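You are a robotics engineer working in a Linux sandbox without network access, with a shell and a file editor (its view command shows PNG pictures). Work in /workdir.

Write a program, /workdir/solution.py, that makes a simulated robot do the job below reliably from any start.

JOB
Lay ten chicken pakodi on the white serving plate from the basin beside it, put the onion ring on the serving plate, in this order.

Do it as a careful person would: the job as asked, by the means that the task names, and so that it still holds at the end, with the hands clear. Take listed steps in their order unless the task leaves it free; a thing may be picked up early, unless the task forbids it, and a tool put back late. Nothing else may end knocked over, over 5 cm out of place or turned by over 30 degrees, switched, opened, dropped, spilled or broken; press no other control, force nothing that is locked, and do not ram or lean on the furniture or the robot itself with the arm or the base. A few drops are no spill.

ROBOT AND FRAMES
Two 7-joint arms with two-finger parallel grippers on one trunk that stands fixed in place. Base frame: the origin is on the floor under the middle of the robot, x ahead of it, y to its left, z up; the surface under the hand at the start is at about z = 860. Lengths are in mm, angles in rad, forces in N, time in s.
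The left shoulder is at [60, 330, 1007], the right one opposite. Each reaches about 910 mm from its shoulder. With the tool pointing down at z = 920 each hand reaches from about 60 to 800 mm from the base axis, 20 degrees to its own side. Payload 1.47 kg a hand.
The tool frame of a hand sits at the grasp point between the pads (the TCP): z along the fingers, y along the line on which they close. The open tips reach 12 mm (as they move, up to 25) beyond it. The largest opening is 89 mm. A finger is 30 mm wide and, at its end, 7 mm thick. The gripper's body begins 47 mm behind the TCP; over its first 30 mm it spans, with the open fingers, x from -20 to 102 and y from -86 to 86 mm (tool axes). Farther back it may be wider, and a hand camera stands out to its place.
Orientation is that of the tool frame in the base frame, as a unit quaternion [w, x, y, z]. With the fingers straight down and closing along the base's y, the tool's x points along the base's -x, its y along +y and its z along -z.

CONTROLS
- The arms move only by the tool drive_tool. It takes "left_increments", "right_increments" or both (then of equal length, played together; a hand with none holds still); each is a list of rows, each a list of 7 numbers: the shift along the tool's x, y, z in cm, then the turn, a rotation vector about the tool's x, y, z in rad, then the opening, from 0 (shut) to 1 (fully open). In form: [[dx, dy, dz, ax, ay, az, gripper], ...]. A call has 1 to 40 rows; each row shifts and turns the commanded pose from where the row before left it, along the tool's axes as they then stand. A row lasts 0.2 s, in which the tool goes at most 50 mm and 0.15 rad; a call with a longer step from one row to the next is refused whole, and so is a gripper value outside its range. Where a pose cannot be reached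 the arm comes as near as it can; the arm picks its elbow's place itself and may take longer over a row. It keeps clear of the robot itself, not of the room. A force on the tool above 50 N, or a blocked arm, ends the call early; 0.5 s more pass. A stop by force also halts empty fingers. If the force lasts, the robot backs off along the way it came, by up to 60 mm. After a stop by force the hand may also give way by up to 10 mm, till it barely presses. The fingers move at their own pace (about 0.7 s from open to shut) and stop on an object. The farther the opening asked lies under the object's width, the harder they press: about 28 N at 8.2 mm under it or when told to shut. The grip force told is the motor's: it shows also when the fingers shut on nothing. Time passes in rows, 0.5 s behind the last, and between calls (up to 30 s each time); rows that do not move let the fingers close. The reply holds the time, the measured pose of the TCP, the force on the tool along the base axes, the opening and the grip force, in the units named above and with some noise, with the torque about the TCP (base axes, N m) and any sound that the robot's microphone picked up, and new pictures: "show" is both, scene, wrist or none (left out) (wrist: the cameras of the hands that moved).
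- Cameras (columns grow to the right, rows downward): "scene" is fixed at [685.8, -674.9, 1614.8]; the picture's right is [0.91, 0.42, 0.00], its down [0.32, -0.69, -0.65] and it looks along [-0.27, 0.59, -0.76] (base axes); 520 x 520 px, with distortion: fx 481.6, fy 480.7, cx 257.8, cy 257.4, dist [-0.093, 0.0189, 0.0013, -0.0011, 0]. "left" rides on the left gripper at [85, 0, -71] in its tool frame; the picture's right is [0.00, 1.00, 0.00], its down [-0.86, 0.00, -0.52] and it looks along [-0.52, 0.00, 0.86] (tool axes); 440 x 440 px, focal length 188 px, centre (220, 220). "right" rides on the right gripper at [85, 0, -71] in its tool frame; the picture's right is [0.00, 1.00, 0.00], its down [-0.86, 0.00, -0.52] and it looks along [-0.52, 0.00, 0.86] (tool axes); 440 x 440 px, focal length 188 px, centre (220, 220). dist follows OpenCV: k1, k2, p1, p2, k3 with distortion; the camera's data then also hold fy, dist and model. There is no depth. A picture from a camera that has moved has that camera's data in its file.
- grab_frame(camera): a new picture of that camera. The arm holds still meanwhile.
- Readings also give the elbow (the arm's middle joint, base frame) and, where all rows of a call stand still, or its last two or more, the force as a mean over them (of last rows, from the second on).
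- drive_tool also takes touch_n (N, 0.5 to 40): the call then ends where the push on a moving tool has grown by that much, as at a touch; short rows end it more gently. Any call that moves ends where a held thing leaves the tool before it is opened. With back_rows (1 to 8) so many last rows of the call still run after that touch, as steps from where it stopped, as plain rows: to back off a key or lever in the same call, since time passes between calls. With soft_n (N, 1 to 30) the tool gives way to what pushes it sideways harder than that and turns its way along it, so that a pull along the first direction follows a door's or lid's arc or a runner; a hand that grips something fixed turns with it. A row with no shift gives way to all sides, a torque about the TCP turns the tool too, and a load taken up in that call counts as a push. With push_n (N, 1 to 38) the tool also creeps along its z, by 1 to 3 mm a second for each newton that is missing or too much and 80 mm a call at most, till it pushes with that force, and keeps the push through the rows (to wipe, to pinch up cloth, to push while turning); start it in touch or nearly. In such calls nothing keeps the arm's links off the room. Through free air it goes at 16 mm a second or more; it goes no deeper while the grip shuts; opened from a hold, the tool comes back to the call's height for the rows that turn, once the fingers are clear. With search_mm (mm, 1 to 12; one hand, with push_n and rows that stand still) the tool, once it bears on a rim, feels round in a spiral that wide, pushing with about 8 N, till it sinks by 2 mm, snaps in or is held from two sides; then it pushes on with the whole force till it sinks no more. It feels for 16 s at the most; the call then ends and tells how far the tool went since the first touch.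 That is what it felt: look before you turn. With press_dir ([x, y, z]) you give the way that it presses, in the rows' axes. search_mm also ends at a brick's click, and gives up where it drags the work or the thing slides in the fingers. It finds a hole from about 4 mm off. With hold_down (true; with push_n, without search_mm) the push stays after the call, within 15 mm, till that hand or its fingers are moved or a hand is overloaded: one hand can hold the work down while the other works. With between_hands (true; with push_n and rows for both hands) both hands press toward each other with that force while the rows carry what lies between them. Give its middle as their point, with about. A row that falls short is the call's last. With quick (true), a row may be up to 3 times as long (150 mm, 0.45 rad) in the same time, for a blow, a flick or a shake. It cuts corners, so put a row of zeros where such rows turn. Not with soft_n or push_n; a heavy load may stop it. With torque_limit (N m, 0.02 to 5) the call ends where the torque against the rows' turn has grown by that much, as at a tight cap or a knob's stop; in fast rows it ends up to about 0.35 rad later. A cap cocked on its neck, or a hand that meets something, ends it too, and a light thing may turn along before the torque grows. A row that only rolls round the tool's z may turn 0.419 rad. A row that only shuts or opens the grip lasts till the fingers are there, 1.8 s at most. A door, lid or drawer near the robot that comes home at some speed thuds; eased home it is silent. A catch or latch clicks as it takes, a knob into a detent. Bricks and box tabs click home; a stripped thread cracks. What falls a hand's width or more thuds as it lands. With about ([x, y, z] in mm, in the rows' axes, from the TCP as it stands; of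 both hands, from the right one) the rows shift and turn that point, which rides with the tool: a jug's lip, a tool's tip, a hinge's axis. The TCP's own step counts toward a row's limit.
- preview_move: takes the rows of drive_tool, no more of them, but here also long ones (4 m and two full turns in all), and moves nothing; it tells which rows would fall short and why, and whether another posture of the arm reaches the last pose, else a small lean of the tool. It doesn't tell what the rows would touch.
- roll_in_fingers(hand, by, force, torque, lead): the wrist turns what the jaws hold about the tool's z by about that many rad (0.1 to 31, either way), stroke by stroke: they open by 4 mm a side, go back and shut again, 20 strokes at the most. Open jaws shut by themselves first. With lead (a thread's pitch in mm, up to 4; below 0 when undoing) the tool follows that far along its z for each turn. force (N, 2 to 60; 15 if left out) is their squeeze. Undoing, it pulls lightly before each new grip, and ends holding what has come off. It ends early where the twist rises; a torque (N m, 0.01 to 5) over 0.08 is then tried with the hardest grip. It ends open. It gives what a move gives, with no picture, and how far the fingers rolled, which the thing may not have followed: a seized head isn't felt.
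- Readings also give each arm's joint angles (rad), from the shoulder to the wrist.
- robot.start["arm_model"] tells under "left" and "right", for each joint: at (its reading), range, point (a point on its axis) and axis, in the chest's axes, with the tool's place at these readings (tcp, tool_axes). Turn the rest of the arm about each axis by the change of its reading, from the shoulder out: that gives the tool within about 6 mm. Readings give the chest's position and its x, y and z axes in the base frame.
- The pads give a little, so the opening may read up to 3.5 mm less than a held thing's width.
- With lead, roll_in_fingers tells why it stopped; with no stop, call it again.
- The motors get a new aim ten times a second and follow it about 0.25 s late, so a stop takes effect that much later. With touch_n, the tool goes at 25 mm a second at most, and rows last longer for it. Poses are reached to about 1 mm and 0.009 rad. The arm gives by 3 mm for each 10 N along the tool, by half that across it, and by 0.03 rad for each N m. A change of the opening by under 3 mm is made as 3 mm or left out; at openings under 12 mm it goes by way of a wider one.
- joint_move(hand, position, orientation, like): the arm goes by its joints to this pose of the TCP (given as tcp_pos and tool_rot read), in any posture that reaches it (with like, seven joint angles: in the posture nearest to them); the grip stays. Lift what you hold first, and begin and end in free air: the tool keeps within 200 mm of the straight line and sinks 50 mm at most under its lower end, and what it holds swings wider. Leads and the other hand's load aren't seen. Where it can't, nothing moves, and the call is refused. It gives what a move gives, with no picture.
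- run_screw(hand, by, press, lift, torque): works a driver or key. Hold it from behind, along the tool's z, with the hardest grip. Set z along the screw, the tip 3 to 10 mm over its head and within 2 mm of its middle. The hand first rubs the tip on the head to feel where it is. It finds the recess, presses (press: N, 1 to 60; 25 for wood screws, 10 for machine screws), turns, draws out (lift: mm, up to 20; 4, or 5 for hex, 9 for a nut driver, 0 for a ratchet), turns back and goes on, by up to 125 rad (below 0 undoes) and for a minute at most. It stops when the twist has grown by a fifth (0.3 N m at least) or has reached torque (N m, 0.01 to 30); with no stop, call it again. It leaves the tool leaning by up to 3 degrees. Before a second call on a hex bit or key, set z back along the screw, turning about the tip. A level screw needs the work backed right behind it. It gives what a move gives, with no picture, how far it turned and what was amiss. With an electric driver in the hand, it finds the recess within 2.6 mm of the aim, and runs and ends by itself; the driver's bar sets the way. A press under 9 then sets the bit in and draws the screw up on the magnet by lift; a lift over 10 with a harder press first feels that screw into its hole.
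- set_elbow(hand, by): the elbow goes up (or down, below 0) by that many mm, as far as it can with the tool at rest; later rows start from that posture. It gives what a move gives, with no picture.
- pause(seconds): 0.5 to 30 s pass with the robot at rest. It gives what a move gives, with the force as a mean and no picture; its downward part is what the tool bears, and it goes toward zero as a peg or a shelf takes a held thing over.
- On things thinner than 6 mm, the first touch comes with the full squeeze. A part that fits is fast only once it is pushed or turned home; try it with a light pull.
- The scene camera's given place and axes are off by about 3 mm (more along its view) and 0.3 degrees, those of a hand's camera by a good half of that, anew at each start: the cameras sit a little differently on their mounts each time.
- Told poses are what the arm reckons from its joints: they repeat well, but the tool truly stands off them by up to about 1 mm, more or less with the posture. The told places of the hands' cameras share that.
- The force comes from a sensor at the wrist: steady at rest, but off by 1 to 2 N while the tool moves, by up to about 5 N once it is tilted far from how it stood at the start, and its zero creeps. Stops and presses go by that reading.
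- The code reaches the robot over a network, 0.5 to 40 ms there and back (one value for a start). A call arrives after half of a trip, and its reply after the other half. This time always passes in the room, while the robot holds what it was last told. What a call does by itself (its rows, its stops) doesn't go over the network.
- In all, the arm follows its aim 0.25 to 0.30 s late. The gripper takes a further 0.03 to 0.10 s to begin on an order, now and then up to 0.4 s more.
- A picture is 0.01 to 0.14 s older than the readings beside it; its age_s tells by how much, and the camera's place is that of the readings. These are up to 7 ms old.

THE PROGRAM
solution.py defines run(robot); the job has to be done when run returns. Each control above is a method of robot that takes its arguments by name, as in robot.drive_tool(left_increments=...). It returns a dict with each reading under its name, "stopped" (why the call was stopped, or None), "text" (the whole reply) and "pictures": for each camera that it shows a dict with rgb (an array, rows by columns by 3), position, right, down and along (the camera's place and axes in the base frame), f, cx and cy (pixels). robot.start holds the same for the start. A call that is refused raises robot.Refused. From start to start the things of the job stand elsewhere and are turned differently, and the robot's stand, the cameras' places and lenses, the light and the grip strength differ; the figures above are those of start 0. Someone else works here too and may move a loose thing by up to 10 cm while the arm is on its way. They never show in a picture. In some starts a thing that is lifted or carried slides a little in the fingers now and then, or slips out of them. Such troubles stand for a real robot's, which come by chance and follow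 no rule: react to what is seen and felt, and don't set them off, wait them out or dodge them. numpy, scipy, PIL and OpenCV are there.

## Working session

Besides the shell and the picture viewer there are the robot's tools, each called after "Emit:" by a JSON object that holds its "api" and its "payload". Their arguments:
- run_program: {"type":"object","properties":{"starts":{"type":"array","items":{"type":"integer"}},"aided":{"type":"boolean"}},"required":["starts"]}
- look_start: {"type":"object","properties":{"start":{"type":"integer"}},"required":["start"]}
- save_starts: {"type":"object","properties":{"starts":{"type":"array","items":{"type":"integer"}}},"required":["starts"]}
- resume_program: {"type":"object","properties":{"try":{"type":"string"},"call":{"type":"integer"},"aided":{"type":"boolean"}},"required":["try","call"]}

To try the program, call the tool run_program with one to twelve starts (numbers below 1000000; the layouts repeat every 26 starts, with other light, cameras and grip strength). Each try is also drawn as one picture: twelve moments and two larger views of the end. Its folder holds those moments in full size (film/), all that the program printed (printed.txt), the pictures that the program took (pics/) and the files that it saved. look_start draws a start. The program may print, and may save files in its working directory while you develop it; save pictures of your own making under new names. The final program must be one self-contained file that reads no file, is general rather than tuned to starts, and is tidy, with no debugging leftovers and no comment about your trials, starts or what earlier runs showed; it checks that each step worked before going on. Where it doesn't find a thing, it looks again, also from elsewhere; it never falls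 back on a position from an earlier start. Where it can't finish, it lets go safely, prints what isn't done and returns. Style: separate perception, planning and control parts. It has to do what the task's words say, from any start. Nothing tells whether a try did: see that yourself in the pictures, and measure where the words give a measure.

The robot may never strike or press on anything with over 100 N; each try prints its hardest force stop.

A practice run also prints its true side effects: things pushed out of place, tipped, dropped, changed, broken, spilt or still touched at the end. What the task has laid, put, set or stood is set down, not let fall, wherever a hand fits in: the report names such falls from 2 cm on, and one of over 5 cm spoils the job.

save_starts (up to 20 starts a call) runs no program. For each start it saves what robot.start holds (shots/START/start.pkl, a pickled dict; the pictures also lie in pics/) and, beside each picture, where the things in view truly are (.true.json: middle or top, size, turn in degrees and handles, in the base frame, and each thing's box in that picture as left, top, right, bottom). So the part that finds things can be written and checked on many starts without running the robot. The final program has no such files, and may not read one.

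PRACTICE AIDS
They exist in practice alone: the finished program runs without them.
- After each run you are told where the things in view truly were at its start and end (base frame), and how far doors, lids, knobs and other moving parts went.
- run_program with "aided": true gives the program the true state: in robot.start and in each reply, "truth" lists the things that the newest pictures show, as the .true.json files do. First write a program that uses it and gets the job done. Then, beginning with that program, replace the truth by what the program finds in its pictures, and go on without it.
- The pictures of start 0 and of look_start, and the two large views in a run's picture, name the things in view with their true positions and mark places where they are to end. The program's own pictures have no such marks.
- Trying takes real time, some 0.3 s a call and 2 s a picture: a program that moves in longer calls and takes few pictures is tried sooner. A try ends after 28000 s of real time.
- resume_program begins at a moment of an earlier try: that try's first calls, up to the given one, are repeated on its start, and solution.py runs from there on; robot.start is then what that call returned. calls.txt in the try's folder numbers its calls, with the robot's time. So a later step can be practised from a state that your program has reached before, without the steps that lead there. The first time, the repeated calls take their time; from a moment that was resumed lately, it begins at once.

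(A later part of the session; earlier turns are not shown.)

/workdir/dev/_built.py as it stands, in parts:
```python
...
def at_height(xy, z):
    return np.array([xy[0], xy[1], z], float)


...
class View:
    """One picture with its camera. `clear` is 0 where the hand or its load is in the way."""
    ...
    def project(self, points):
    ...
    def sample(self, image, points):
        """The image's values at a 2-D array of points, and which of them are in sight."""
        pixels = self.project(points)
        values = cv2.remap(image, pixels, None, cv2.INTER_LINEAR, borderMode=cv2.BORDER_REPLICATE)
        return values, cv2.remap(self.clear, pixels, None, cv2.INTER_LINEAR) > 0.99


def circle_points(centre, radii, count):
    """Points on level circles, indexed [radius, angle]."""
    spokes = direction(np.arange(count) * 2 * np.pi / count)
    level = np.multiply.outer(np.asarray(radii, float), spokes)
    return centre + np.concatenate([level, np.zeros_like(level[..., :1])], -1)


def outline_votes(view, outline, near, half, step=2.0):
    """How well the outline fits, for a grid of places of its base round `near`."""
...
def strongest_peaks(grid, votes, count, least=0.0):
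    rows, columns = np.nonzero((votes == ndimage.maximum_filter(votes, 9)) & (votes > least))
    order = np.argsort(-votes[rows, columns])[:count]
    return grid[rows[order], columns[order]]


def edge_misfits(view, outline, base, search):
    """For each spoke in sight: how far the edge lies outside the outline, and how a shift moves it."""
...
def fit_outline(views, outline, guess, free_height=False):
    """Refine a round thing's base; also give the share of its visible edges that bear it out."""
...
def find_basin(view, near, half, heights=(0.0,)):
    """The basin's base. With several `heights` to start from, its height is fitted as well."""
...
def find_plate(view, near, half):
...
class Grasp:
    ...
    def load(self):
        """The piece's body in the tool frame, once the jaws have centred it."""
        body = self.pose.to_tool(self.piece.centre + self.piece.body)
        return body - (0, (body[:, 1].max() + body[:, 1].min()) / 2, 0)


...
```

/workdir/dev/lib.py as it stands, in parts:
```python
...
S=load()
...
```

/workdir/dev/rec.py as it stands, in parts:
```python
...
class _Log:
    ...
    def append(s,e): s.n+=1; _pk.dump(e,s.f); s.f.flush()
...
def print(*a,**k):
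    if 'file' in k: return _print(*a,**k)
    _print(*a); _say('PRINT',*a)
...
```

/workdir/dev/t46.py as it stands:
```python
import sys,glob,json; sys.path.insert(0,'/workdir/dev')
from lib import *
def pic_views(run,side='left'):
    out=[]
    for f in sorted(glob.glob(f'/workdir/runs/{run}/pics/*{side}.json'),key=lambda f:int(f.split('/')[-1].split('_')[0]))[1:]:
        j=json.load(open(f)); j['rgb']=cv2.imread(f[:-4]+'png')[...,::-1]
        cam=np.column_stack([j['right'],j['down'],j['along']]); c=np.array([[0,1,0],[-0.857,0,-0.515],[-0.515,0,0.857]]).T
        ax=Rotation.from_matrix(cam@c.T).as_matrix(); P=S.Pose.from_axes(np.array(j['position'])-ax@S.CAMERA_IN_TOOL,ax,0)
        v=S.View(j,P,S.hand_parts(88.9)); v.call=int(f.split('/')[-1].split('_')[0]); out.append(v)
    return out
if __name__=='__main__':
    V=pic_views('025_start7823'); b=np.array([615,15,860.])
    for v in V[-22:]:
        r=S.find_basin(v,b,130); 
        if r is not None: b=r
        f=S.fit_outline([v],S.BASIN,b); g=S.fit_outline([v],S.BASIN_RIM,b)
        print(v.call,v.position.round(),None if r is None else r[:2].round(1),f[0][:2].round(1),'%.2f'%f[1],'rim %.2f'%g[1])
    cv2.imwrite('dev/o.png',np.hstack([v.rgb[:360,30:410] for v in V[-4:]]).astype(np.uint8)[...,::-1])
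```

```bash
cd /workdir && cat dev/src/5_job.py
```

```text
# ----------------------------------------------------------------------------
# The job
# ----------------------------------------------------------------------------

PARKING = {"left": np.array([290.0, 380.0, 1150.0]), "right": np.array([290.0, -380.0, 1150.0])}
WORK_MIDDLE, WORK_HALF = np.array([540.0, 0.0]), 600.0
VIEW_Z = COUNTER_Z + 206.0
GOOD_GRASP, LARGEST_DRAG = 6.5, 30.0
PAKODI_STEP, RING_STEP = "ten pakodi on the plate", "the onion ring on the plate"


class Lookout:
    """Moves the working hand's camera about and keeps what is known of the things."""

    def __init__(self, robot):
        self.robot = robot
        self.arms = {side: Arm(robot, side) for side in SHOULDER}
        self.arm = self.arms["left"]
        self.basin = self.plate = None
        self.in_basin, self.on_plate = [], []

    def park(self, arm):
        arm.travel(Pose(PARKING[arm.side], 0.0, np.zeros(2)))

    def work_with(self, side):
        """Make this arm the working one; the other stands aside."""
        self.arm = self.arms[side]
        self.park(self.arms["right" if side == "left" else "left"])

    def look_from(self, camera, twist=0.0):
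        arm = self.arm
        go = arm.travel if arm.pose.position[2] < TRAVEL_Z - 35.0 else arm.move
        go(viewing_pose(arm.side, camera, twist), opening=None if arm.holding else FULL_OPENING)
        return arm.look()

    def views_of(self, centre, count):
        """Views from straight over `centre`, then from beside that place."""
        away = heading(self.arm.side, centre)
        for angle, offset in ((0.0, 0.0), (2.1, 40.0), (-2.1, 40.0), (0.0, 40.0))[:count]:
            yield self.look_from(at_height(centre[:2] + offset * direction(away + angle), VIEW_Z))

    def scene_view(self):
        return View(self.robot.grab_frame(camera="scene")["pictures"]["scene"])

    def overviews(self):
        """Ever more views of the counter, each with the middle and half width of the square to search."""
        yield self.scene_view(), WORK_MIDDLE, WORK_HALF
        self.park(self.arm)
        yield self.scene_view(), WORK_MIDDLE, WORK_HALF
        for x, y in product((620.0, 480.0), (-400.0, -200.0, 0.0, 200.0, 400.0)):
            if span(self.arm.side, (x, y)) < FARTHEST_GRASP:
                yield self.look_from(np.array([x, y, VIEW_Z + 70.0])), np.array([x, y]), 170.0

    def seek(self, name, finder):
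        for view, near, half in self.overviews():
            place = finder(view, near, half)
            if place is not None:
                return place
        raise Trouble(f"the {name} is not to be seen")

    def seek_dish(self, outline):
        if outline is BASIN:
            return Dish.basin(self.seek("basin", find_basin))
        return Dish.plate(self.seek("serving plate", find_plate))

    def calibrate(self):
        """Learn how the hand's camera sits, by looking at the basin with the hand turned three ways."""
        for _ in range(4):
            sights = []
            for twist in (-1.4, 1.4, 0.0):
                view = self.look_from(at_height(self.basin.base, VIEW_Z + 40.0), twist)
                base = find_basin(view, self.basin.base, 130.0, (-4.0, 0.0, 4.0))
                self.basin = self.seek_dish(BASIN) if base is None else Dish.basin(base)
                if base is None or (sights and np.linalg.norm(base - sights[0][1]) > 14.0):
                    break
                sights.append((view, base))
            else:
                self.arm.mount_error = self.arm.mount_error + mount_error_from(sights)
                return

    def survey(self, dish, count, beyond):
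        """The dish where it now stands, and views from `beyond` its middle between which it has not moved."""
        for _ in range(5):
            views = []
            for view in self.views_of(dish.base[:2] + beyond * direction(heading(self.arm.side, dish.base)), count):
                if not views:
                    base, aimed_at = find_dish(view, dish, 130.0), dish.base
                    dish = self.seek_dish(dish.outline) if base is None else replace(dish, base=base)
                    if base is None or np.linalg.norm(base - aimed_at) > 25.0:
                        break
                elif has_moved(view, dish):
                    break
                views.append(view)
            else:
                return replace(dish, base=fit_outline(views, dish.outline, dish.base)[0]), views
        raise Trouble("a dish cannot be made out clearly")

    def survey_basin(self):
        basin, views = self.survey(self.basin, 4, 0.0)
        shift = basin.base - self.basin.base
        self.basin = replace(basin, drift=self.basin.drift + shift * (np.linalg.norm(shift) < LARGEST_DRAG))
        self.in_basin = find_pieces(views, self.basin)

    def survey_plate(self):
        self.plate, views = self.survey(self.plate, 3, 25.0)
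        self.on_plate = find_pieces(views, self.plate)

    def strays_at(self, place):
        """The stray pakodi near `place`, seen from far enough out to look under the basin's rim."""
        outwards = direction(heading_of(place - self.basin.base))
        centre = self.basin.base[:2] + max(self.basin.distance(place), self.basin.radius + 60.0) * outwards
        return find_strays(list(self.views_of(centre, 3)), centre, self.basin, self.plate, self.arm.last_carried_at)

    def seek_stray(self):
        """Where a pakodi lies that is in neither dish; None if there is none."""
        towards_basin = heading_of(self.basin.base - self.plate.base)
        places = [self.plate.base[:2] + 80.0 * direction(towards_basin + turn) for turn in (0, 1.25, -1.25, 2.5, -2.5)]
        if self.basin.distance(self.arm.last_carried_at) > self.basin.pile_radius:
            places.insert(0, self.arm.last_carried_at)
        for place in places:
            strays = self.strays_at(at_height(place, COUNTER_Z))
            if strays:
                return max(strays, key=lambda piece: len(piece.surface)).centre
        return None

    def ring_in(self, view, near, half):
        in_dishes = any(dish.distance(near) < dish.radius + 40.0 for dish in (self.plate, self.basin))
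        return find_ring(view, near, half, among_slices=not in_dishes)

    def seek_ring(self, likely):
        """Roughly where the ring is; the `likely` places are looked at first."""
        for place in likely:
            found = self.ring_in(next(self.views_of(place, 1)), at_height(place, BOARD_Z - 8.0), 150.0)
            if found is not None:
                return found
        return self.seek("onion ring", lambda view, near, half: find_ring(view, at_height(near, BOARD_Z), half))

    def survey_ring(self, near):
        """The ring's base and the other onion round it; None unless views from over `near` agree on it."""
        sights = [(view, self.ring_in(view, near, 30.0)) for view in self.views_of(near, 4)]
        sights = [(view, seen) for view, seen in sights if seen is not None]
        base = ring_from(sights) if len(sights) > 1 else None
        return None if base is None else (base, slices_near(sights[0][0], base))

    def room(self, centre, covers=(), grounds=()):
        covers = [piece.cover for piece in self.in_basin + self.on_plate] + list(covers)
        return Surroundings([self.basin, self.plate, *grounds], centre, covers)


class Job:
    """The steps of the job, each checked before the next."""

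    def __init__(self, robot):
        self.world = Lookout(robot)
        self.undone = {PAKODI_STEP, RING_STEP}
        self.ring = self.held = None
        self.served, self.served_area, self.totals = 0, 0, []
        self.failed = []

    @property
    def arm(self):
        return self.world.arm

    def prepare(self):
        world = self.world
        world.work_with("left")
        world.basin, world.plate = world.seek_dish(BASIN), world.seek_dish(PLATE)
        self.ring = find_ring(world.scene_view(), at_height(WORK_MIDDLE, BOARD_Z), WORK_HALF)
        world.calibrate()

    def attempt(self, plan, still_right):
        """Carry out a grasp or a rake if the view from its approach is still right; tell whether it gripped."""
        arm = self.arm
        self.failed.append(plan)
        if not (arm.travel(plan.pose.backed(APPROACH), opening=plan.opening) and still_right(arm.look())):
            return False
        if isinstance(plan, Rake):
            rake(arm, plan)
            return False
        if not take(arm, plan):
            return False
        self.held, self.failed = plan, self.failed[-8:-1]
        return True

    def plan_for(self, pieces, ground, room, tries):
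        """A good grasp, or else a rake that prepares one. The more tries have failed, the less will do."""
        self.arm.ease_posture()
        grasp = plan_grasp(self.arm.side, pieces, room, self.failed)
        if grasp is not None and grasp.score > GOOD_GRASP - max(tries - 1, 0):
            return grasp
        return plan_rake(self.arm.side, pieces, ground, room, self.failed) or grasp

    def take_from_basin(self):
        world = self.world
        for tries in range(16):
            world.survey_basin()
            self.totals.append(len(world.in_basin) + len(world.on_plate))
            plan = self.plan_for(world.in_basin, world.basin, world.room(world.basin.base), tries)
            if plan and self.attempt(plan, lambda view: still_there(view, world.in_basin, world.basin)):
                return
        raise Trouble("no further pakodi can be taken from the basin")

    def take_from_plate(self):
        world = self.world
        for _ in range(5):
            world.survey_plate()
            plan = plan_grasp(self.arm.side, world.on_plate, world.room(world.plate.base), self.failed)
            if plan and self.attempt(plan, lambda view: still_there(view, world.on_plate, world.plate)):
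                return
        raise Trouble("the plate holds a pakodi too many")

    def take_stray(self):
        """Pick up a pakodi that has come to lie outside the dishes; tell whether one was gripped."""
        world = self.world
        place = world.seek_stray()
        for tries in range(7):
            if place is None:
                return False
            strays = world.strays_at(place)
            if not strays:
                place = world.seek_stray()
                continue
            piece = min(strays, key=lambda piece: np.linalg.norm(piece.centre - place))
            place = piece.centre
            world.on_plate = [other for other in world.on_plate if world.plate.holds(other)]
            room = world.room(place, [stray.cover for stray in strays])
            plan = self.plan_for([piece], ground_for(piece, world.basin, world.plate), room, tries + 3)
            if plan and self.attempt(plan, lambda view: not has_moved(view, world.plate)):
                return True
            world.survey_plate()
        self.undone.add("picking up a pakodi that fell")
        return False

    def lay(self, on_plate, spot_cost, tilt_cost):
        """Set the held thing down on the plate or in the basin; tell whether it was laid and not lost."""
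        world, arm, failed = self.world, self.arm, []
        look_again = world.survey_plate if on_plate else world.survey_basin
        for tries in range(6):
            dish = world.plate if on_plate else world.basin
            place = arm.holding and plan_placement(arm.side, self.held, arm.width + RELEASE, dish,
                                                   world.room(dish.base), spot_cost(dish), tilt_cost, failed)
            if not place:
                break
            if not arm.travel(place.pose.shifted(50.0 * UP)):
                failed.append(place.pose)
            elif not has_moved(arm.look(), dish):
                if set_down(arm, place, 14.0 + 6.0 * len(failed)):
                    return True
                failed.append(place.pose)
            elif tries:
                failed.append(place.pose)
            if arm.holding:
                look_again()
        return False

    def pakodi_spot_cost(self, plate):
        return away_from(ring_spot("right" if self.ring is None else ring_side(self.ring, plate), plate), plate)

    def check_plate(self):
        """Count a piece more or less if the area of crust on the plate has changed; tell that change."""
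        world = self.world
        world.survey_plate()
        area = sum(len(piece.surface) for piece in world.on_plate if world.plate.holds(piece, 8.0))
        change = int(np.clip((area - self.served_area) / (1.5 * SMALLEST_PIECE), -1, 1))
        self.served, self.served_area = self.served + change, area
        return change

    def recount(self):
        """Set the running count against the pieces seen on the plate and those gone from the basin."""
        world = self.world
        world.survey_basin()
        gone = int(np.median(self.totals[:7])) - len(world.in_basin)
        self.served = int(np.median([self.served, len(world.on_plate), gone]))

    def serve_pakodi(self):
        world = self.world
        self.check_plate()
        self.served, astray = len(world.on_plate), False
        for _ in range(3 * PORTION):
            if not (astray and self.take_stray()):
                if self.served >= PORTION:
                    self.recount()
                if self.served == PORTION:
                    self.undone.remove(PAKODI_STEP)
                    return
                if self.served < PORTION:
                    self.take_from_basin()
                else:
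                    self.take_from_plate()
            wanted = self.served < PORTION
            laid = self.lay(True, self.pakodi_spot_cost, 8.0) if wanted else self.lay(False, towards_middle, 8.0)
            if self.arm.holding:
                raise Trouble("there is no place to lay a pakodi")
            change = self.check_plate()
            astray = (change < 1 if wanted else not laid) or not all(map(world.plate.holds, world.on_plate))
        raise Trouble("the pakodi do not stay on the plate")

    def take_ring(self, base, slices, tries):
        world, arm = self.world, self.arm
        ring = Piece.ring(base)
        on_board = all(dish.distance(base) > dish.radius for dish in (world.plate, world.basin))
        if world.basin.holds(ring):
            world.survey_basin()
        room = world.room(base, [ring.cover] + [slices] * (on_board and tries < 3), [Dish.level(base)] * on_board)
        spare = span(arm.side, ring_spot(arm.side, world.plate)) - span(arm.side, base) - 15.0
        grasp = (plan_grasp(arm.side, [ring], room, self.failed, max(spare, 0.0))
                 or plan_grasp(arm.side, [ring], room, self.failed))

        def still_right(view):
            seen = world.ring_in(view, base, 12.0)
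            return tries > 2 if seen is None else np.linalg.norm(seen - base) < 5.0

        return grasp is not None and self.attempt(grasp, still_right)

    def serve_ring(self):
        world = self.world
        likely, laid, on_plate = [] if self.ring is None else [self.ring], False, False
        for tries in range(12):
            side = ring_side(likely[0], world.plate) if likely else "right"
            if side != self.arm.side and not laid:
                world.work_with(side)
                if not self.arm.mount_error.any():
                    world.calibrate()
            near = world.seek_ring(likely)
            found = world.survey_ring(near)
            likely = [near, world.plate.base, world.basin.base]
            if found is None:
                continue
            on_plate = world.plate.holds(Piece.ring(found[0]))
            if on_plate and (laid or tries > 6):
                break
            laid = False
            if ring_side(near, world.plate) == side and self.take_ring(*found, tries):
                laid = self.lay(True, towards_middle, 25.0)
                if self.arm.holding:
                    self.lay(False, towards_middle, 25.0)
                likely = [at_height(self.arm.pose.position, BOARD_Z)] + likely[1:] + [near]
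                on_plate = False
                world.survey_plate()
        if not on_plate:
            raise Trouble("the onion ring cannot be brought to the plate")
        self.undone.remove(RING_STEP)

    def leave(self):
        """Set down whatever is still held, and take the hand away."""
        world, arm = self.world, self.arm
        with suppress(Trouble):
            if arm.holding:
                self.lay(False, towards_middle, 8.0)
        if arm.holding:
            middle = at_height(world.basin.base, COUNTER_Z + 45.0)
            over_basin = leaned_into_reach(arm.side, Pose(middle, heading(arm.side, middle), np.zeros(2)))
            arm.travel(over_basin.shifted(50.0 * UP))
            set_down(arm, Placement(over_basin, 28.0), 50.0)
        world.park(arm)


def run(robot):
    job = Job(robot)
    try:
        job.prepare()
        job.serve_pakodi()
        job.serve_ring()
    except (Trouble, robot.Refused) as trouble:
        print("Stopped:", trouble)
    with suppress(robot.Refused):
        job.leave()
    if job.undone:
        print("Not done:", "; ".join(sorted(job.undone)))
```

```bash
cd /workdir && cat > dev/t47.py <<'EOF'
from t46 import *
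def terms(view, base):
    inside, seen = view.sample(view.rgb, S.circle_points(base + 18 * S.UP, np.arange(76, 106, 4), 48))
    around, seen_around = view.sample(view.light, S.circle_points(base + 18 * S.UP, (122, 128), 48))
    if seen.sum() < 40 or not seen_around.any(): return (9,9,9)
    light = np.log(inside[seen][:, 1:].mean(-1) + 10)
    pale = inside[seen][light >= np.median(light)]
    upper, middle = np.percentile(light, (85, 60))
    return upper-middle, middle-np.median(around[seen_around]), np.median(pale.min(-1) / pale.max(-1).clip(1))
if __name__=='__main__':
    V=pic_views('025_start7823'); b=np.array([620,300,860.])
    for v in V:
        if abs(v.position[1]-300)>140: continue
        r=S.find_plate(v,b,130)
        f=S.fit_outline([v],S.PLATE,b)
        print(v.call,v.position.round(),None if r is None else r[:2].round(1),f[0][:2].round(1),'%.2f'%f[1],np.round(terms(v,f[0]),2))
EOF
cd dev && python t47.py; cat /workdir/runs/025_start7823/printed.txt; tail -30 /workdir/runs/025_start7823/calls.txt
```

```text
15 [ 642.  302. 1066.] [621.1 300.1] [621.1 300.1] 0.89 [0.14 1.25 0.88]
17 [ 624.  339. 1066.] [620.6 299.7] [620.6 299.7] 0.81 [0.13 1.32 0.88]
19 [ 620.  270. 1066.] [620.2 299.9] [620.2 299.9] 0.83 [0.14 1.32 0.87]
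59 [ 746.  292. 1045.] [622.3 300.2] [622.3 300.2] 1.00 [0.04 1.46 0.88]
67 [ 646.  298. 1067.] [621.3 299.7] [621.3 299.7] 0.91 [0.14 1.21 0.87]
69 [ 627.  332. 1066.] [620.8 300.6] [620.8 300.6] 0.82 [0.14 1.25 0.87]
72 [ 623.  264. 1066.] [620.7 299.8] [620.7 299.8] 0.76 [0.13 1.26 0.87]
92 [ 711.  377. 1041.] [621.5 301.7] [621.5 301.7] 0.92 [0.15 1.33 0.87]
99 [ 644.  298. 1066.] [621.5 299.8] [621.5 299.8] 0.68 [0.14 1.18 0.87]
102 [ 627.  332. 1066.] [621.1 300.1] [621.1 300.1] 0.78 [0.14 1.24 0.87]
104 [ 623.  266. 1066.] [620.8 300. ] [620.8 300. ] 0.82 [0.16 1.22 0.87]
157 [ 646.  365. 1017.] None [621.2 298.1] 0.91 [0.24 1.08 0.86]
166 [ 645.  298. 1066.] [622.7 299.7] [622.7 299.7] 0.86 [0.14 1.16 0.87]
168 [ 627.  334. 1066.] [622.7 299.8] [622.7 299.8] 0.88 [0.13 1.32 0.87]
170 [ 623.  264. 1066.] [622.3 300.2] [622.4 300.2] 0.84 [0.16 1.22 0.87]
173 [ 665.  181. 1036.] [621.2 297.3] [621.2 297.3] 0.83 [0.19 1.01 0.86]
180 [ 647.  298. 1067.] None [621.8 299.6] 0.77 [0.28 0.94 0.87]
189 [ 620.  199. 1137.] None [621.4 300. ] 1.00 [0.28 1.08 0.86]
191 [ 620.  400. 1136.] None [621.4 299.5] 0.95 [0.21 1.14 0.88]
199 [ 643.  304. 1065.] None [621.4 300.2] 0.76 [0.26 0.93 0.87]
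208 [ 620.  200. 1137.] None [621.3 300.5] 1.00 [0.25 1.09 0.86]
210 [ 620.  400. 1137.] [621.3 300. ] [621.3 300. ] 0.98 [0.19 1.12 0.88]
212 [ 646.  298. 1066.] None [621.5 299.8] 0.91 [0.25 0.92 0.86]
217 [ 643.  303. 1065.] None [621.5 299.6] 0.95 [0.24 0.97 0.86]
Stopped: a dish cannot be made out clearly
Not done: ten pakodi on the plate; the onion ring on the plate
162 248.5 s grab_frame
163 251.9 s drive_tool
164 251.9 s grab_frame
165 253.6 s drive_tool
166 253.6 s grab_frame
167 253.6 s grab_frame
168 257.2 s drive_tool
169 257.2 s grab_frame
170 257.2 s grab_frame
171 260.0 s drive_tool
172 260.0 s grab_frame
173 263.9 s drive_tool
174 263.9 s grab_frame
175 265.6 s drive_tool
176 265.6 s grab_frame
177 267.2 s drive_tool
178 267.2 s grab_frame
179 268.8 s drive_tool
180 268.9 s grab_frame
181 270.1 s drive_tool
182 270.1 s grab_frame
183 270.2 s grab_frame
184 272.9 s drive_tool
185 272.9 s grab_frame
186 275.4 s drive_tool
187 275.5 s grab_frame
188 275.5 s grab_frame
189 278.2 s drive_tool
190 278.2 s grab_frame
191 279.6 s drive_tool
```

```bash
cd /workdir && ls shots | wc -l && cat dev/lib.py && cat dev/src/1_models.py
```

```text
26
import glob,sys,types
def load():
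    src=''.join(open(f).read() for f in sorted(glob.glob('/workdir/dev/src/*.py')))
    m=types.ModuleType('sol'); sys.modules['sol']=m
    open('/workdir/dev/_built.py','w').write(src)
    exec(compile(src,'/workdir/dev/_built.py','exec'),m.__dict__); return m
S=load()

import pickle, numpy as np, cv2
from scipy.spatial.transform import Rotation
def load_log(run):
    f=open(f'/workdir/runs/{run}/log.pkl','rb'); log=[]
    try:
        while True: log.append(pickle.load(f))
    except (EOFError,pickle.UnpicklingError): pass
    return log[0] if isinstance(log[0],list) else log
def log_views(run, side='left', mount=np.zeros(3)):
    log=load_log(run); out=[]; last=log[0][2]
    for i,(n,k,r) in enumerate(log):
        if side+'_tcp_pos' in r: last=r
        if n=='grab_frame' and k['camera']==side:
            w,x,y,z=last[side+'_tool_rot']; ax=Rotation.from_quat([x,y,z,w]).as_matrix()
            P=S.Pose.from_axes(last[side+'_tcp_pos'],ax,0)
            v=S.View(r['pictures'][side],P,S.hand_parts(last[side+'_width']),mount); v.truth=r.get('truth'); v.call=i; v.width=last[side+'_width']; out.append(v)
    return out,log
def truth_of(v,name): return [t for t in v.truth if t['name']==name]
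def calibrated(run):
    V,log=log_views(run)
    b=S.find_basin(S.View(log[0][2]['pictures']['scene']),(560,50),520)
    sights=[(v,S.find_basin(v,b,60,(-4,0,4))) for v in V[:3]]
    m=S.mount_error_from(sights)
    V,log=log_views(run,mount=m)
    b,s=S.fit_outline(V[:3],S.BASIN,S.find_basin(V[2],b,60))
    return V,log,b,m,s
"""Lay ten pakodi from the basin on the serving plate, then the onion ring.

The file has five parts: models of the things and of the hand, perception,
planning, control and the job itself. Lengths are in mm, angles in rad, and
places are in the base frame unless a name says otherwise.
"""
from contextlib import suppress
from dataclasses import dataclass, field, replace
from functools import cached_property
from itertools import product
from operator import itemgetter

import cv2
import numpy as np
from scipy import ndimage
from scipy.spatial import ConvexHull, cKDTree
from scipy.spatial.transform import Rotation

# ----------------------------------------------------------------------------
# Models
# ----------------------------------------------------------------------------

PORTION = 10
COUNTER_Z = 860.0
UP = np.array([0.0, 0.0, 1.0])

RING_RADIUS, RING_HEIGHT = 22.5, 15.0
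BOARD_Z = COUNTER_Z + 20.0
DISH_WALL = 12.0
SMALLEST_PIECE, LARGEST_PIECE, CRUMBS = 200, 3500, 0.8


@dataclass(frozen=True)
class Outline:
    """Concentric edges of a round thing: (height over its base, radius, sign).

    The sign is +1 where the picture's channel rises outwards, -1 where it falls.
    """
    edges: tuple
    tolerance: float
    channel: str = "light"


BASIN = Outline(((32.7, 100.3, 1), (32.7, 104.7, -1), (60.7, 113.3, 1), (60.7, 117.7, -1),
                 (88.0, 139.6, -1)), 1.2)
BASIN_RIM = Outline(BASIN.edges[-1:], 2.5)
PLATE = Outline(((21, 111.3, -1),), 2.6)
RING = Outline(((15, 13.0, 1), (15, 21.5, -1)), 1.6, "onion")

SHOULDER = {"left": np.array([60.0, 330.0, 1007.0]), "right": np.array([60.0, -330.0, 1007.0])}
WRIST_REACH, WRIST_BEHIND, WRIST_ASIDE = 632.0, 247.0, 76.0
FARTHEST_GRASP, MAX_TWIST, MAX_ARM_ROLL = 840.0, 2.2, 1.0
APPROACH, TRAVEL_Z, FREE_Z = 60.0, COUNTER_Z + 145.0, COUNTER_Z + 270.0
FULL_OPENING, RELEASE, DEEP_ENOUGH = 88.9, 9.0, 3.5
PAD_HALF_WIDTH, PAD_THICKNESS, RIB_HALF_WIDTH, RIB_THICKNESS, RIB_START = 16.0, 7.0, 8.0, 14.0, 10.0
CAMERA_IN_TOOL = np.array([85.0, 0.0, -71.0])


def box(xs, ys, zs):
    return np.array(list(product(xs, ys, zs)), float)


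def tip_length(opening):
    """How far the fingertips reach beyond the TCP; they swing on 55 mm links."""
    return np.sqrt(55.0 ** 2 - (opening / 2 - 9.0) ** 2) - 30.0


def finger_parts():
    """Convex parts of one finger, from the middle of its pad's tip; y points outwards."""
    return [box((-PAD_HALF_WIDTH, PAD_HALF_WIDTH), (0, PAD_THICKNESS), (0, -40)),
            box((-RIB_HALF_WIDTH, RIB_HALF_WIDTH), (0, RIB_THICKNESS), (-RIB_START, -40)),
            np.array([(x, y, z) for x in (-14, 14) for y, z in ((4, -40), (19, -40), (4, -55))]
                     + [(x, y, z) for x in (-8, 8) for y, z in ((34, -57), (50, -76), (20, -80))], float)]


BODY_SECTIONS = (((-22, 30), -47), ((-28, 33), -80), ((-38, 38), -140))
BODY_PARTS = [np.vstack([box(xs, (-52, 52), (z,)) for xs, z in BODY_SECTIONS]),
              box((-58, -33), (-22, 22), (-83, -123))]
CAMERA_HOUSING = np.array([(x, y, z) for y in (-14, 14) for x, z in ((74, -80), (100, -63), (113, -85))], float)


def hand_parts(opening):
    """Convex parts of the hand in the tool frame, without the camera."""
    tip = np.array([0.0, opening / 2, tip_length(opening)])
    return [(part + tip) * (1, side, 1) for part in finger_parts() for side in (1, -1)] + BODY_PARTS


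def turn_about_up(angle):
    return Rotation.from_rotvec(np.multiply.outer(angle, UP)).as_matrix()


def tool_axes(yaw, lean):
    """Tool axes (columns) for a hand turned by yaw whose fingers lean towards `lean`."""
    lean = np.asarray(lean, float)
    tilt = np.stack([lean[..., 1], -lean[..., 0], np.zeros_like(lean[..., 0])], -1)
    return Rotation.from_rotvec(tilt).as_matrix() @ turn_about_up(yaw) @ np.diag([1.0, -1.0, -1.0])


def direction(angle):
    return np.stack([np.cos(angle), np.sin(angle)], -1)


def heading_of(vector):
    return np.arctan2(vector[..., 1], vector[..., 0])


def wrap(angle):
    return (angle + np.pi) % (2 * np.pi) - np.pi


def at_height(xy, z):
    return np.array([xy[0], xy[1], z], float)


def level_grid(centre, half, z, step):
    """A square of points at height z, indexed [x, y]."""
    offsets = np.arange(-half, half + step / 2, step)
    x, y = np.meshgrid(centre[0] + offsets, centre[1] + offsets, indexing="ij")
    return np.dstack([x, y, np.full_like(x, z)])


@dataclass(frozen=True)
class Pose:
    """A hand's pose. Yaw is where its camera side faces; lean is a level vector in rad."""
    position: np.ndarray
    yaw: float
    lean: np.ndarray

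    @classmethod
    def from_axes(cls, position, axes, near_yaw):
        level = axes[:2, 2]
        size = np.linalg.norm(level)
        lean = level * np.arctan2(size, -axes[2, 2]) / max(size, 1e-9)
        turn = tool_axes(0.0, lean).T @ axes
        yaw = -np.arctan2(turn[1, 0], turn[0, 0])
        return cls(np.array(position, float), near_yaw + wrap(yaw - near_yaw), lean)

    @property
    def axes(self):
        return tool_axes(self.yaw, self.lean)

    def to_base(self, points):
        return self.position + points @ self.axes.T

    def to_tool(self, points):
        return (points - self.position) @ self.axes

    def shifted(self, shift):
        return replace(self, position=self.position + shift)

    def backed(self, distance):
        return self.shifted(-distance * self.axes[:, 2])

    def towards(self, other, share):
        return Pose(self.position + share * (other.position - self.position),
                    self.yaw + share * (other.yaw - self.yaw),
                    self.lean + share * (other.lean - self.lean))


@dataclass(frozen=True)
class Dish:
    """A round dish on the counter: a flat floor, then a straight slope up to the rim.

    `drift` sums up the small shifts that the work in it has given it.
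    """
    outline: Outline
    base: np.ndarray
    floor: float
    floor_radius: float
    slope: float
    rim: float
    radius: float
    pile_radius: float
    lay_radius: float
    drift: np.ndarray = field(default_factory=lambda: np.zeros(3))

    @classmethod
    def basin(cls, base):
        return cls(BASIN, at_height(base, COUNTER_Z), COUNTER_Z + 2.5, 82.0, 2.0, COUNTER_Z + 88.0, 140.0, 100.0, 55.0)

    @classmethod
    def plate(cls, base):
        return cls(PLATE, at_height(base, COUNTER_Z), COUNTER_Z + 4.5, 58.0, 0.33, COUNTER_Z + 22.0, 112.0, 108.0, 78.0)

    @classmethod
    def level(cls, base):
        """A patch of a level top, such as the chopping board's."""
        return cls(None, base, base[2], 90.0, 0.0, base[2], 90.0, 90.0, 0.0)

    def distance(self, points):
        return np.linalg.norm(points[..., :2] - self.base[:2], axis=-1)

    def holds(self, piece, margin=20.0):
        """Whether the piece lies inside the dish, with that margin."""
        return self.distance(piece.centre) < self.pile_radius - margin

    def height(self, points):
        """The height of the dish's inside under the points."""
        return np.minimum(self.floor + self.slope * np.maximum(self.distance(points) - self.floor_radius, 0), self.rim)

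    def clearance(self, points):
        distance, z = self.distance(points), points[..., 2]
        side = (z - self.floor - self.slope * (distance - self.floor_radius)) / np.hypot(1.0, self.slope)
        inside, under_rim = np.minimum(side, z - self.floor), np.minimum(-side, self.rim - z) - DISH_WALL
        return np.maximum.reduce([inside, under_rim, z - self.rim, distance - self.radius])

    @property
    def body(self):
        """Points that enclose the dish."""
        spokes = direction(np.arange(36) * np.pi / 18)
        levels = ((self.floor_radius + DISH_WALL, self.base[2]), (self.radius, self.rim))
        return np.array([at_height(self.base[:2] + radius * spoke, z) for radius, z in levels for spoke in spokes])

    def shows_inside(self, eye, points):
        """Whether the lines of sight from `eye` through the points pass within the rim."""
        at_rim = eye + (points - eye) * (self.rim - eye[2]) / (points[..., 2:] - eye[2])
        return (self.distance(at_rim) < self.radius - 3.0) & (self.distance(points) < self.pile_radius + 17.0)


@dataclass(frozen=True, eq=False)
class Piece:
    """A loose thing as a convex body. `surface` is what was seen of it; `body` is about `centre`."""
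    surface: np.ndarray
    centre: np.ndarray
    body: np.ndarray

    @classmethod
    def from_surface(cls, surface, floor):
        """A lump whose underside mirrors its upper side."""
        top = np.percentile(surface[:, 2], 97)
        centre = at_height(surface.mean(0), max((top + floor) / 2, top - 22.0))
        upper = np.column_stack([surface[:, :2], np.clip(surface[:, 2], centre[2] + 1.0, top + 2.0)]) - centre
        upper[:, :2] *= 1.0 + CRUMBS / np.linalg.norm(upper[:, :2], axis=1, keepdims=True).clip(5.0)
        body = np.vstack([upper, upper * (1, 1, -1)])
        return cls(surface, centre, body[ConvexHull(body, qhull_options="QJ").vertices])

    @classmethod
    def ring(cls, base):
        spokes = direction(np.arange(48) * np.pi / 24)
        body = np.array([(*RING_RADIUS * spoke, z) for spoke in spokes for z in (-RING_HEIGHT / 2, RING_HEIGHT / 2)])
        centre = base + RING_HEIGHT / 2 * UP
        return cls(centre + body[1::2], centre, body)

    @cached_property
    def cover(self):
        """Points 1 mm apart on the upper side of the convex body."""
        faces = ConvexHull(self.body, qhull_options="QJ").equations
        upper, others = faces[faces[:, 2] > 0.05], faces[faces[:, 2] <= 0.05]
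        points = level_grid((0, 0), np.ceil(abs(self.body).max()), 0.0, 1.0).reshape(-1, 3)
        points = points[(points @ others[:, :3].T + others[:, 3]).max(1) < 0]
        points[:, 2] = (-(points @ upper[:, :3].T + upper[:, 3]) / upper[:, 2]).min(1)
        return self.centre + points[points[:, 2] > 0]
```

```bash
cd /workdir && ls runs | awk -F_ '{print $1}' | sort | uniq -c | tr '\n' ' '; ls shots | tr '\n' ' '; ls shots/3 shots/3/pics; python -c "
import json;print(json.dumps(json.load(open('shots/3/pics/000_scene.true.json')))[:1500])"
```

```text
      1 003       1 004       1 005       8 006       1 007       1 008       5 009       1 010       3 011       1 012       1 013       1 014       6 015      10 016       1 017       8 018       6 019      10 020      10 021       1 022       1 023       4 024       9 025 0 1 10 11 12 13 14 15 16 17 18 19 2 20 21 22 23 24 25 3 4 5 6 7 8 9 shots/3:
pics
start.pkl

shots/3/pics:
000_left.json
000_left.png
000_left.true.json
000_right.json
000_right.png
000_right.true.json
000_scene.json
000_scene.png
000_scene.true.json
{"time_s": 0.0, "things": [{"name": "serving plate", "centre": [620.0, 300.0, 871.0], "size": [224.0, 224.0, 22.0], "yaw": -90.0, "tilt": 0, "foot_top_z": [860.0, 882.0], "box": [220, 373, 364, 510]}, {"name": "chicken pakodi", "centre": [706.0, -13.0, 877.0], "size": [46.0, 32.0, 30.0], "yaw": 39.0, "tilt": 16, "foot_top_z": [856.0, 899.0], "box": [127, 330, 146, 354]}, {"name": "chicken pakodi", "centre": [655.0, 72.0, 875.0], "size": [58.0, 41.0, 31.0], "yaw": -161.0, "tilt": 41, "foot_top_z": [847.0, 903.0], "box": [175, 343, 198, 368]}, {"name": "chicken pakodi", "centre": [599.0, 4.0, 875.0], "size": [36.0, 26.0, 26.0], "yaw": -54.0, "tilt": 8, "foot_top_z": [859.0, 891.0], "box": [183, 310,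 202, 323]}, {"name": "chicken pakodi", "centre": [684.0, 44.0, 876.0], "size": [52.0, 41.0, 32.0], "yaw": 152.0, "tilt": 24, "foot_top_z": [849.0, 903.0], "box": [152, 342, 180, 363]}, {"name": "chicken pakodi", "centre": [605.0, 69.0, 876.0], "size": [63.0, 42.0, 38.0], "yaw": -121.0, "tilt": 47, "foot_top_z": [843.0, 908.0], "box": [200, 322, 224, 357]}, {"name": "chicken pakodi", "centre": [651.0, -10.0, 873.0], "size": [42.0, 33.0, 27.0], "yaw": -13.0, "tilt": 34, "foot_top_z": [847.0, 899.0], "box": [151, 318, 174, 338]}, {"name": "chicken pakodi", "centre": [644.0, 99.0, 885.0], "size": [68.0, 43.0, 39.0], "yaw": -160.0, "tilt": 95, "foot_top_z": [858.0, 912.0], "box": [187, 344, 215, 375]}, {"name": "chicken pakodi", "centre": [607.0, -31.0, 879.0], "size": [46.0, 36.0, 31.0]
```

```bash
cd /workdir/dev && cat > t48.py <<'EOF'
from t47 import *
import os
def scene_views():
    for s in sorted(os.listdir('/workdir/shots'),key=int):
        d=pickle.load(open(f'/workdir/shots/{s}/start.pkl','rb'))
        t=json.load(open(f'/workdir/shots/{s}/pics/000_scene.true.json'))['things']
        yield s,S.View(d['pictures']['scene']),t
if __name__=='__main__':
  for s,v,t in scene_views():
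    p=[np.array(x['centre']) for x in t if x['name']=='serving plate']
    grid,votes=S.outline_votes(v,S.PLATE,S.at_height(S.WORK_MIDDLE,860),S.WORK_HALF)
    out=[]
    for peak in S.strongest_peaks(grid,votes,4):
        b,sup=S.fit_outline([v],S.PLATE,peak)
        if sup<0.45: continue
        ok=p and np.linalg.norm(b[:2]-p[0][:2])<15
        near=min(t,key=lambda x:np.linalg.norm(np.array(x['centre'])[:2]-b[:2]))['name']
        out.append(f"{'T' if ok else 'F:'+near} {sup:.2f} {np.round(terms(v,b),2)}")
    print(s,' | '.join(out))
EOF
python t48.py
```

```text
0 T 0.81 [0.06 1.33 0.9 ] | F:serving plate 1.00 [0.32 1.09 0.86]
1 T 0.79 [0.04 1.29 0.91] | F:chicken pakodi 0.46 [0.28 0.08 0.48]
2 T 0.99 [0.03 1.22 0.89] | F:chicken pakodi 0.90 [0.71 0.12 0.85] | F:chicken pakodi 0.50 [0.27 0.57 0.75] | F:serving plate 1.00 [0.35 0.39 0.75]
3 T 1.00 [0.06 1.23 0.9 ] | F:chicken pakodi 0.69 [0.45 0.12 0.82] | F:chicken pakodi 0.58 [0.22 0.64 0.83]
4 T 1.00 [0.05 1.31 0.87] | F:serving plate 1.00 [0.21 0.73 0.84] | F:serving plate 0.72 [0.16 0.6  0.88]
5 T 0.83 [0.03 1.3  0.8 ]
6 T 0.81 [0.03 1.32 0.89] | F:serving plate 0.83 [0.06 0.76 0.95]
7 T 1.00 [0.03 1.24 0.91] | F:chicken pakodi 0.69 [0.42 0.16 0.83]
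8 T 0.75 [0.03 1.3  0.88] | F:serving plate 1.00 [0.18 0.9  0.87] | F:chicken pakodi 0.48 [0.33 0.19 0.47]
9 T 0.95 [0.02 1.33 0.89] | F:serving plate 0.91 [0.08 0.59 0.94] | F:serving plate 1.00 [0.17 0.72 0.88]
10 T 0.79 [0.06 1.29 0.93] | F:serving plate 1.00 [0.3  0.93 0.94]
11 T 1.00 [0.03 1.25 0.81] | F:chicken pakodi 0.70 [0.51 0.21 0.73]
12 T 1.00 [0.04 0.98 0.91] | F:serving plate 1.00 [0.27 0.66 0.88] | F:chicken pakodi 0.73 [0.88 0.16 0.9 ]
13 T 0.78 [0.07 1.35 0.83] | F:serving plate 1.00 [0.29 0.65 0.8 ] | F:chicken pakodi 0.79 [0.19 0.57 0.84]
14 T 1.00 [0.08 1.25 0.88] | F:chicken pakodi 0.51 [0.52 0.36 0.73]
15 T 1.00 [0.03 1.3  0.89] | F:chicken pakodi 0.78 [0.61 0.25 0.85]
16 T 1.00 [0.05 1.26 0.86] | F:pakodi basin 0.79 [0.48 0.17 0.78] | F:chicken pakodi 0.50 [0.23 0.34 0.69]
17 T 1.00 [0.06 1.24 0.91] | F:pakodi basin 0.77 [0.6  0.28 0.87]
18 T 0.81 [0.03 1.3  0.82] | F:serving plate 1.00 [0.13 0.93 0.84]
19 T 1.00 [0.05 0.95 0.9 ] | F:chicken pakodi 0.71 [0.69 0.15 0.87] | F:serving plate 1.00 [0.32 0.82 0.93]
20 T 0.86 [0.05 1.36 0.9 ] | F:serving plate 0.64 [0.18 0.85 0.9 ]
21 T 1.00 [0.01 0.96 1.  ] | F:pakodi basin 0.74 [0.76 0.26 0.91] | F:serving plate 1.00 [0.19 0.55 0.78]
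22 T 0.91 [0.11 1.43 0.85] | F:serving plate 1.00 [0.3  1.   0.84] | F:serving plate 0.80 [0.28 0.71 0.87]
23 T 1.00 [0.05 1.23 0.77] | F:chicken pakodi 0.78 [0.79 0.13 0.73] | F:serving plate 1.00 [0.36 0.2  0.65]
24 T 1.00 [0.1  1.21 0.89] | F:chicken pakodi 0.71 [0.37 0.06 0.81] | F:chicken pakodi 0.54 [0.66 0.26 0.86]
25 T 1.00 [0.04 1.14 0.82] | F:chicken pakodi 0.81 [0.89 0.23 0.81] | F:serving plate 0.96 [0.33 0.16 0.7 ]
```

```bash
cd /workdir/dev && cat > t49.py <<'EOF'
from t48 import *
ims=[]
for s,v,t in scene_views():
    if s not in ('6','9','18','13','8','4'): continue
    im=v.rgb.astype(np.uint8)[...,::-1].copy()
    grid,votes=S.outline_votes(v,S.PLATE,S.at_height(S.WORK_MIDDLE,860),S.WORK_HALF)
    for i,peak in enumerate(S.strongest_peaks(grid,votes,4)):
        b,sup=S.fit_outline([v],S.PLATE,peak)
        if sup<0.55: continue
        px=v.project(S.circle_points(b+21*S.UP,[111.3],64))[0]
        cv2.polylines(im,[px.astype(np.int32)],True,[(0,255,0),(0,0,255),(255,0,0),(0,255,255)][i],1)
        k=np.argmin(np.linalg.norm(grid-peak,axis=-1)); print(s,i,b.round(),round(sup,2),votes.ravel()[k].round(2),len(S.edge_misfits(v,S.PLATE,b,4)[0]))
    ims.append(im)
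cv2.imwrite('o.png',np.vstack([np.hstack(ims[:3]),np.hstack(ims[3:])]))
EOF
python t49.py
```

```text
4 0 [621. 191. 860.] 1.0 0.88 96
4 1 [915. 402. 860.] 1.0 0.29 31
4 3 [932. 174. 860.] 0.72 0.26 58
6 0 [672. 403. 860.] 0.81 0.7 96
6 3 [996. 416. 860.] 0.83 0.25 42
8 0 [629. 307. 860.] 0.75 0.67 96
8 1 [917. 535. 860.] 1.0 0.32 35
9 0 [624. 355. 860.] 0.95 0.76 96
9 1 [939. 332. 860.] 0.91 0.31 55
9 2 [922. 563. 860.] 1.0 0.3 32
13 0 [620. 353. 860.] 0.78 0.74 96
13 1 [912. 564. 860.] 1.0 0.3 32
13 2 [927. 334. 860.] 0.79 0.26 61
18 0 [617. 291. 860.] 0.81 0.72 96
18 1 [911. 518. 860.] 1.0 0.29 31
```

View /workdir/dev/o.png

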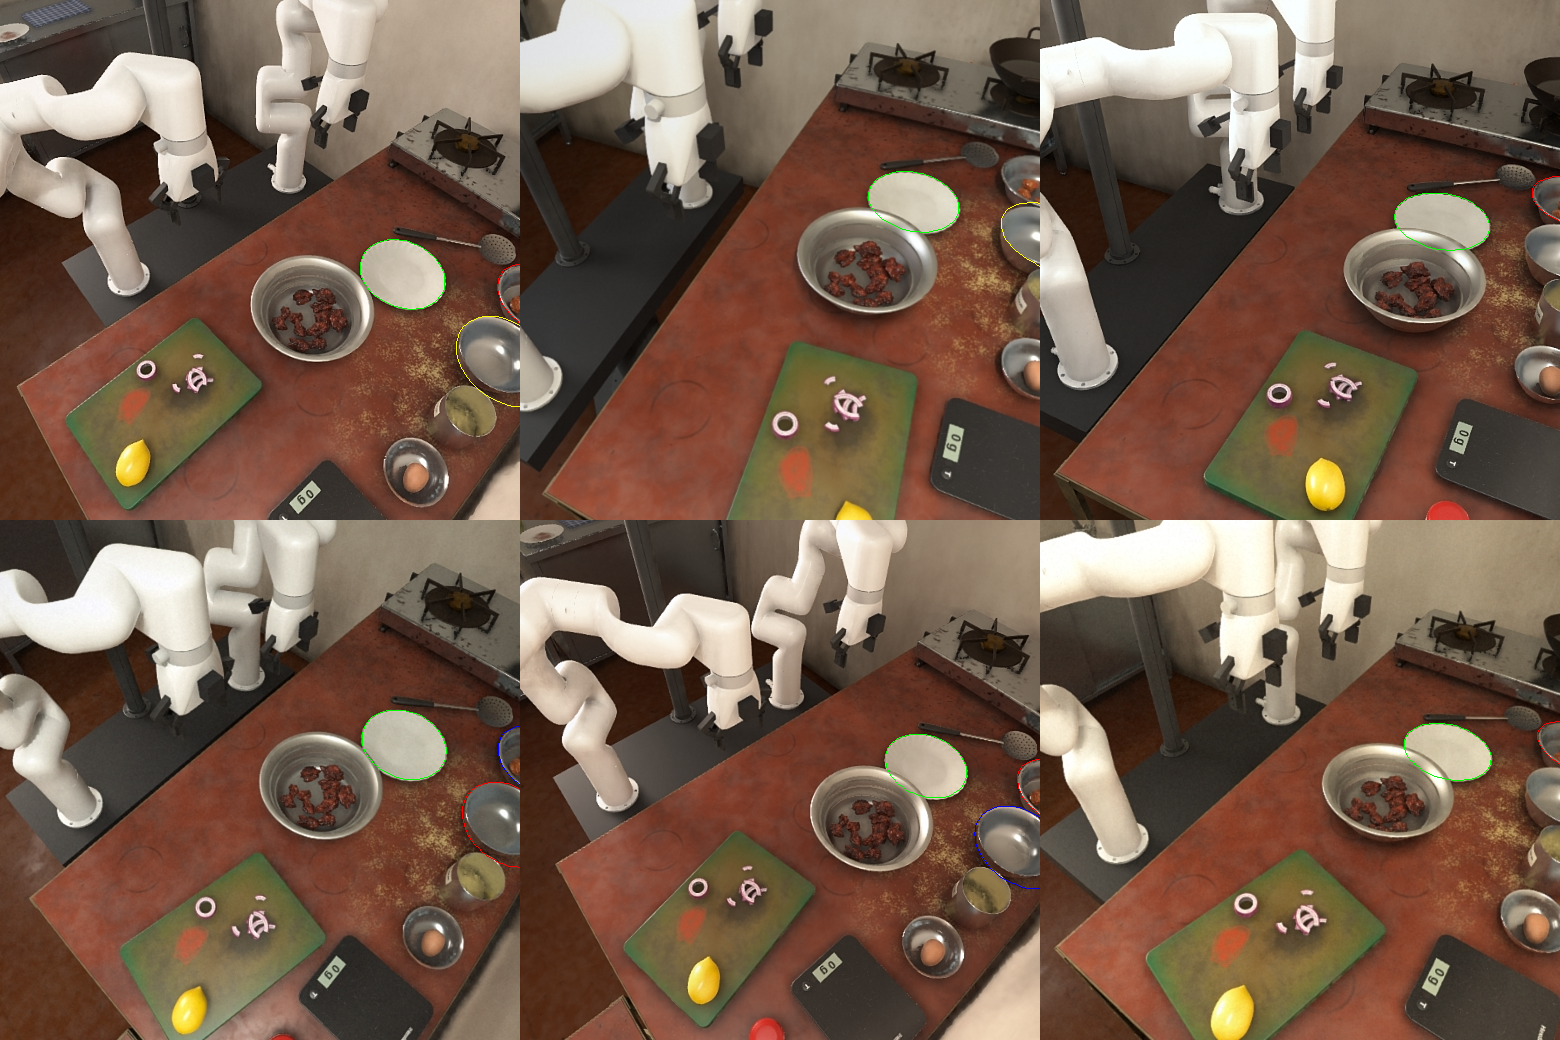

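```bash
cd /workdir/dev && nproc && ls ../runs/025_start7823 && cat > t50.py <<'EOF'
from t47 import *
import os
from multiprocessing import Pool
cv2.setNumThreads(1)
def work(run):
    j=json.load(open(sorted(glob.glob(f'/workdir/runs/{run}/pics/*scene.json'))[0])); j['rgb']=cv2.imread(sorted(glob.glob(f'/workdir/runs/{run}/pics/*scene.png'))[0])[...,::-1]
    sv=S.View(j); p=S.find_plate(sv,S.WORK_MIDDLE,S.WORK_HALF); b=S.find_basin(sv,S.WORK_MIDDLE,S.WORK_HALF)
    rows=[]
    for side in ('left','right'):
      for v in pic_views(run,side)[::2]:
        if v.position[2]<1055: continue
        grid,votes=S.outline_votes(v,S.PLATE,S.at_height(v.position,860),300)
        for i,peak in enumerate(S.strongest_peaks(grid,votes,4)):
            base,sup=S.fit_outline([v],S.PLATE,peak)
            if sup<0.5: continue
            k=np.argmin(np.linalg.norm(grid-peak,axis=-1))
            rows.append((run,v.call,side,i,*base[:2],np.linalg.norm(base[:2]-v.position[:2]),np.linalg.norm(base-p),np.linalg.norm(base-b),sup,votes.ravel()[k],*terms(v,base)))
    return rows
if __name__=='__main__':
    runs=[r for r in sorted(os.listdir('/workdir/runs')) if r[:3] in('020','021','025')]
    with Pool(4) as P: R=sum(P.map(work,runs),[])
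    pickle.dump(R,open('cands.pkl','wb')); print(len(R))
EOF
time python t50.py
```

```text
2
calls.txt
film
film.png
pics
printed.txt
solution.py
3394
real	1m21.445s
user	2m31.731s
sys	0m5.247s
```

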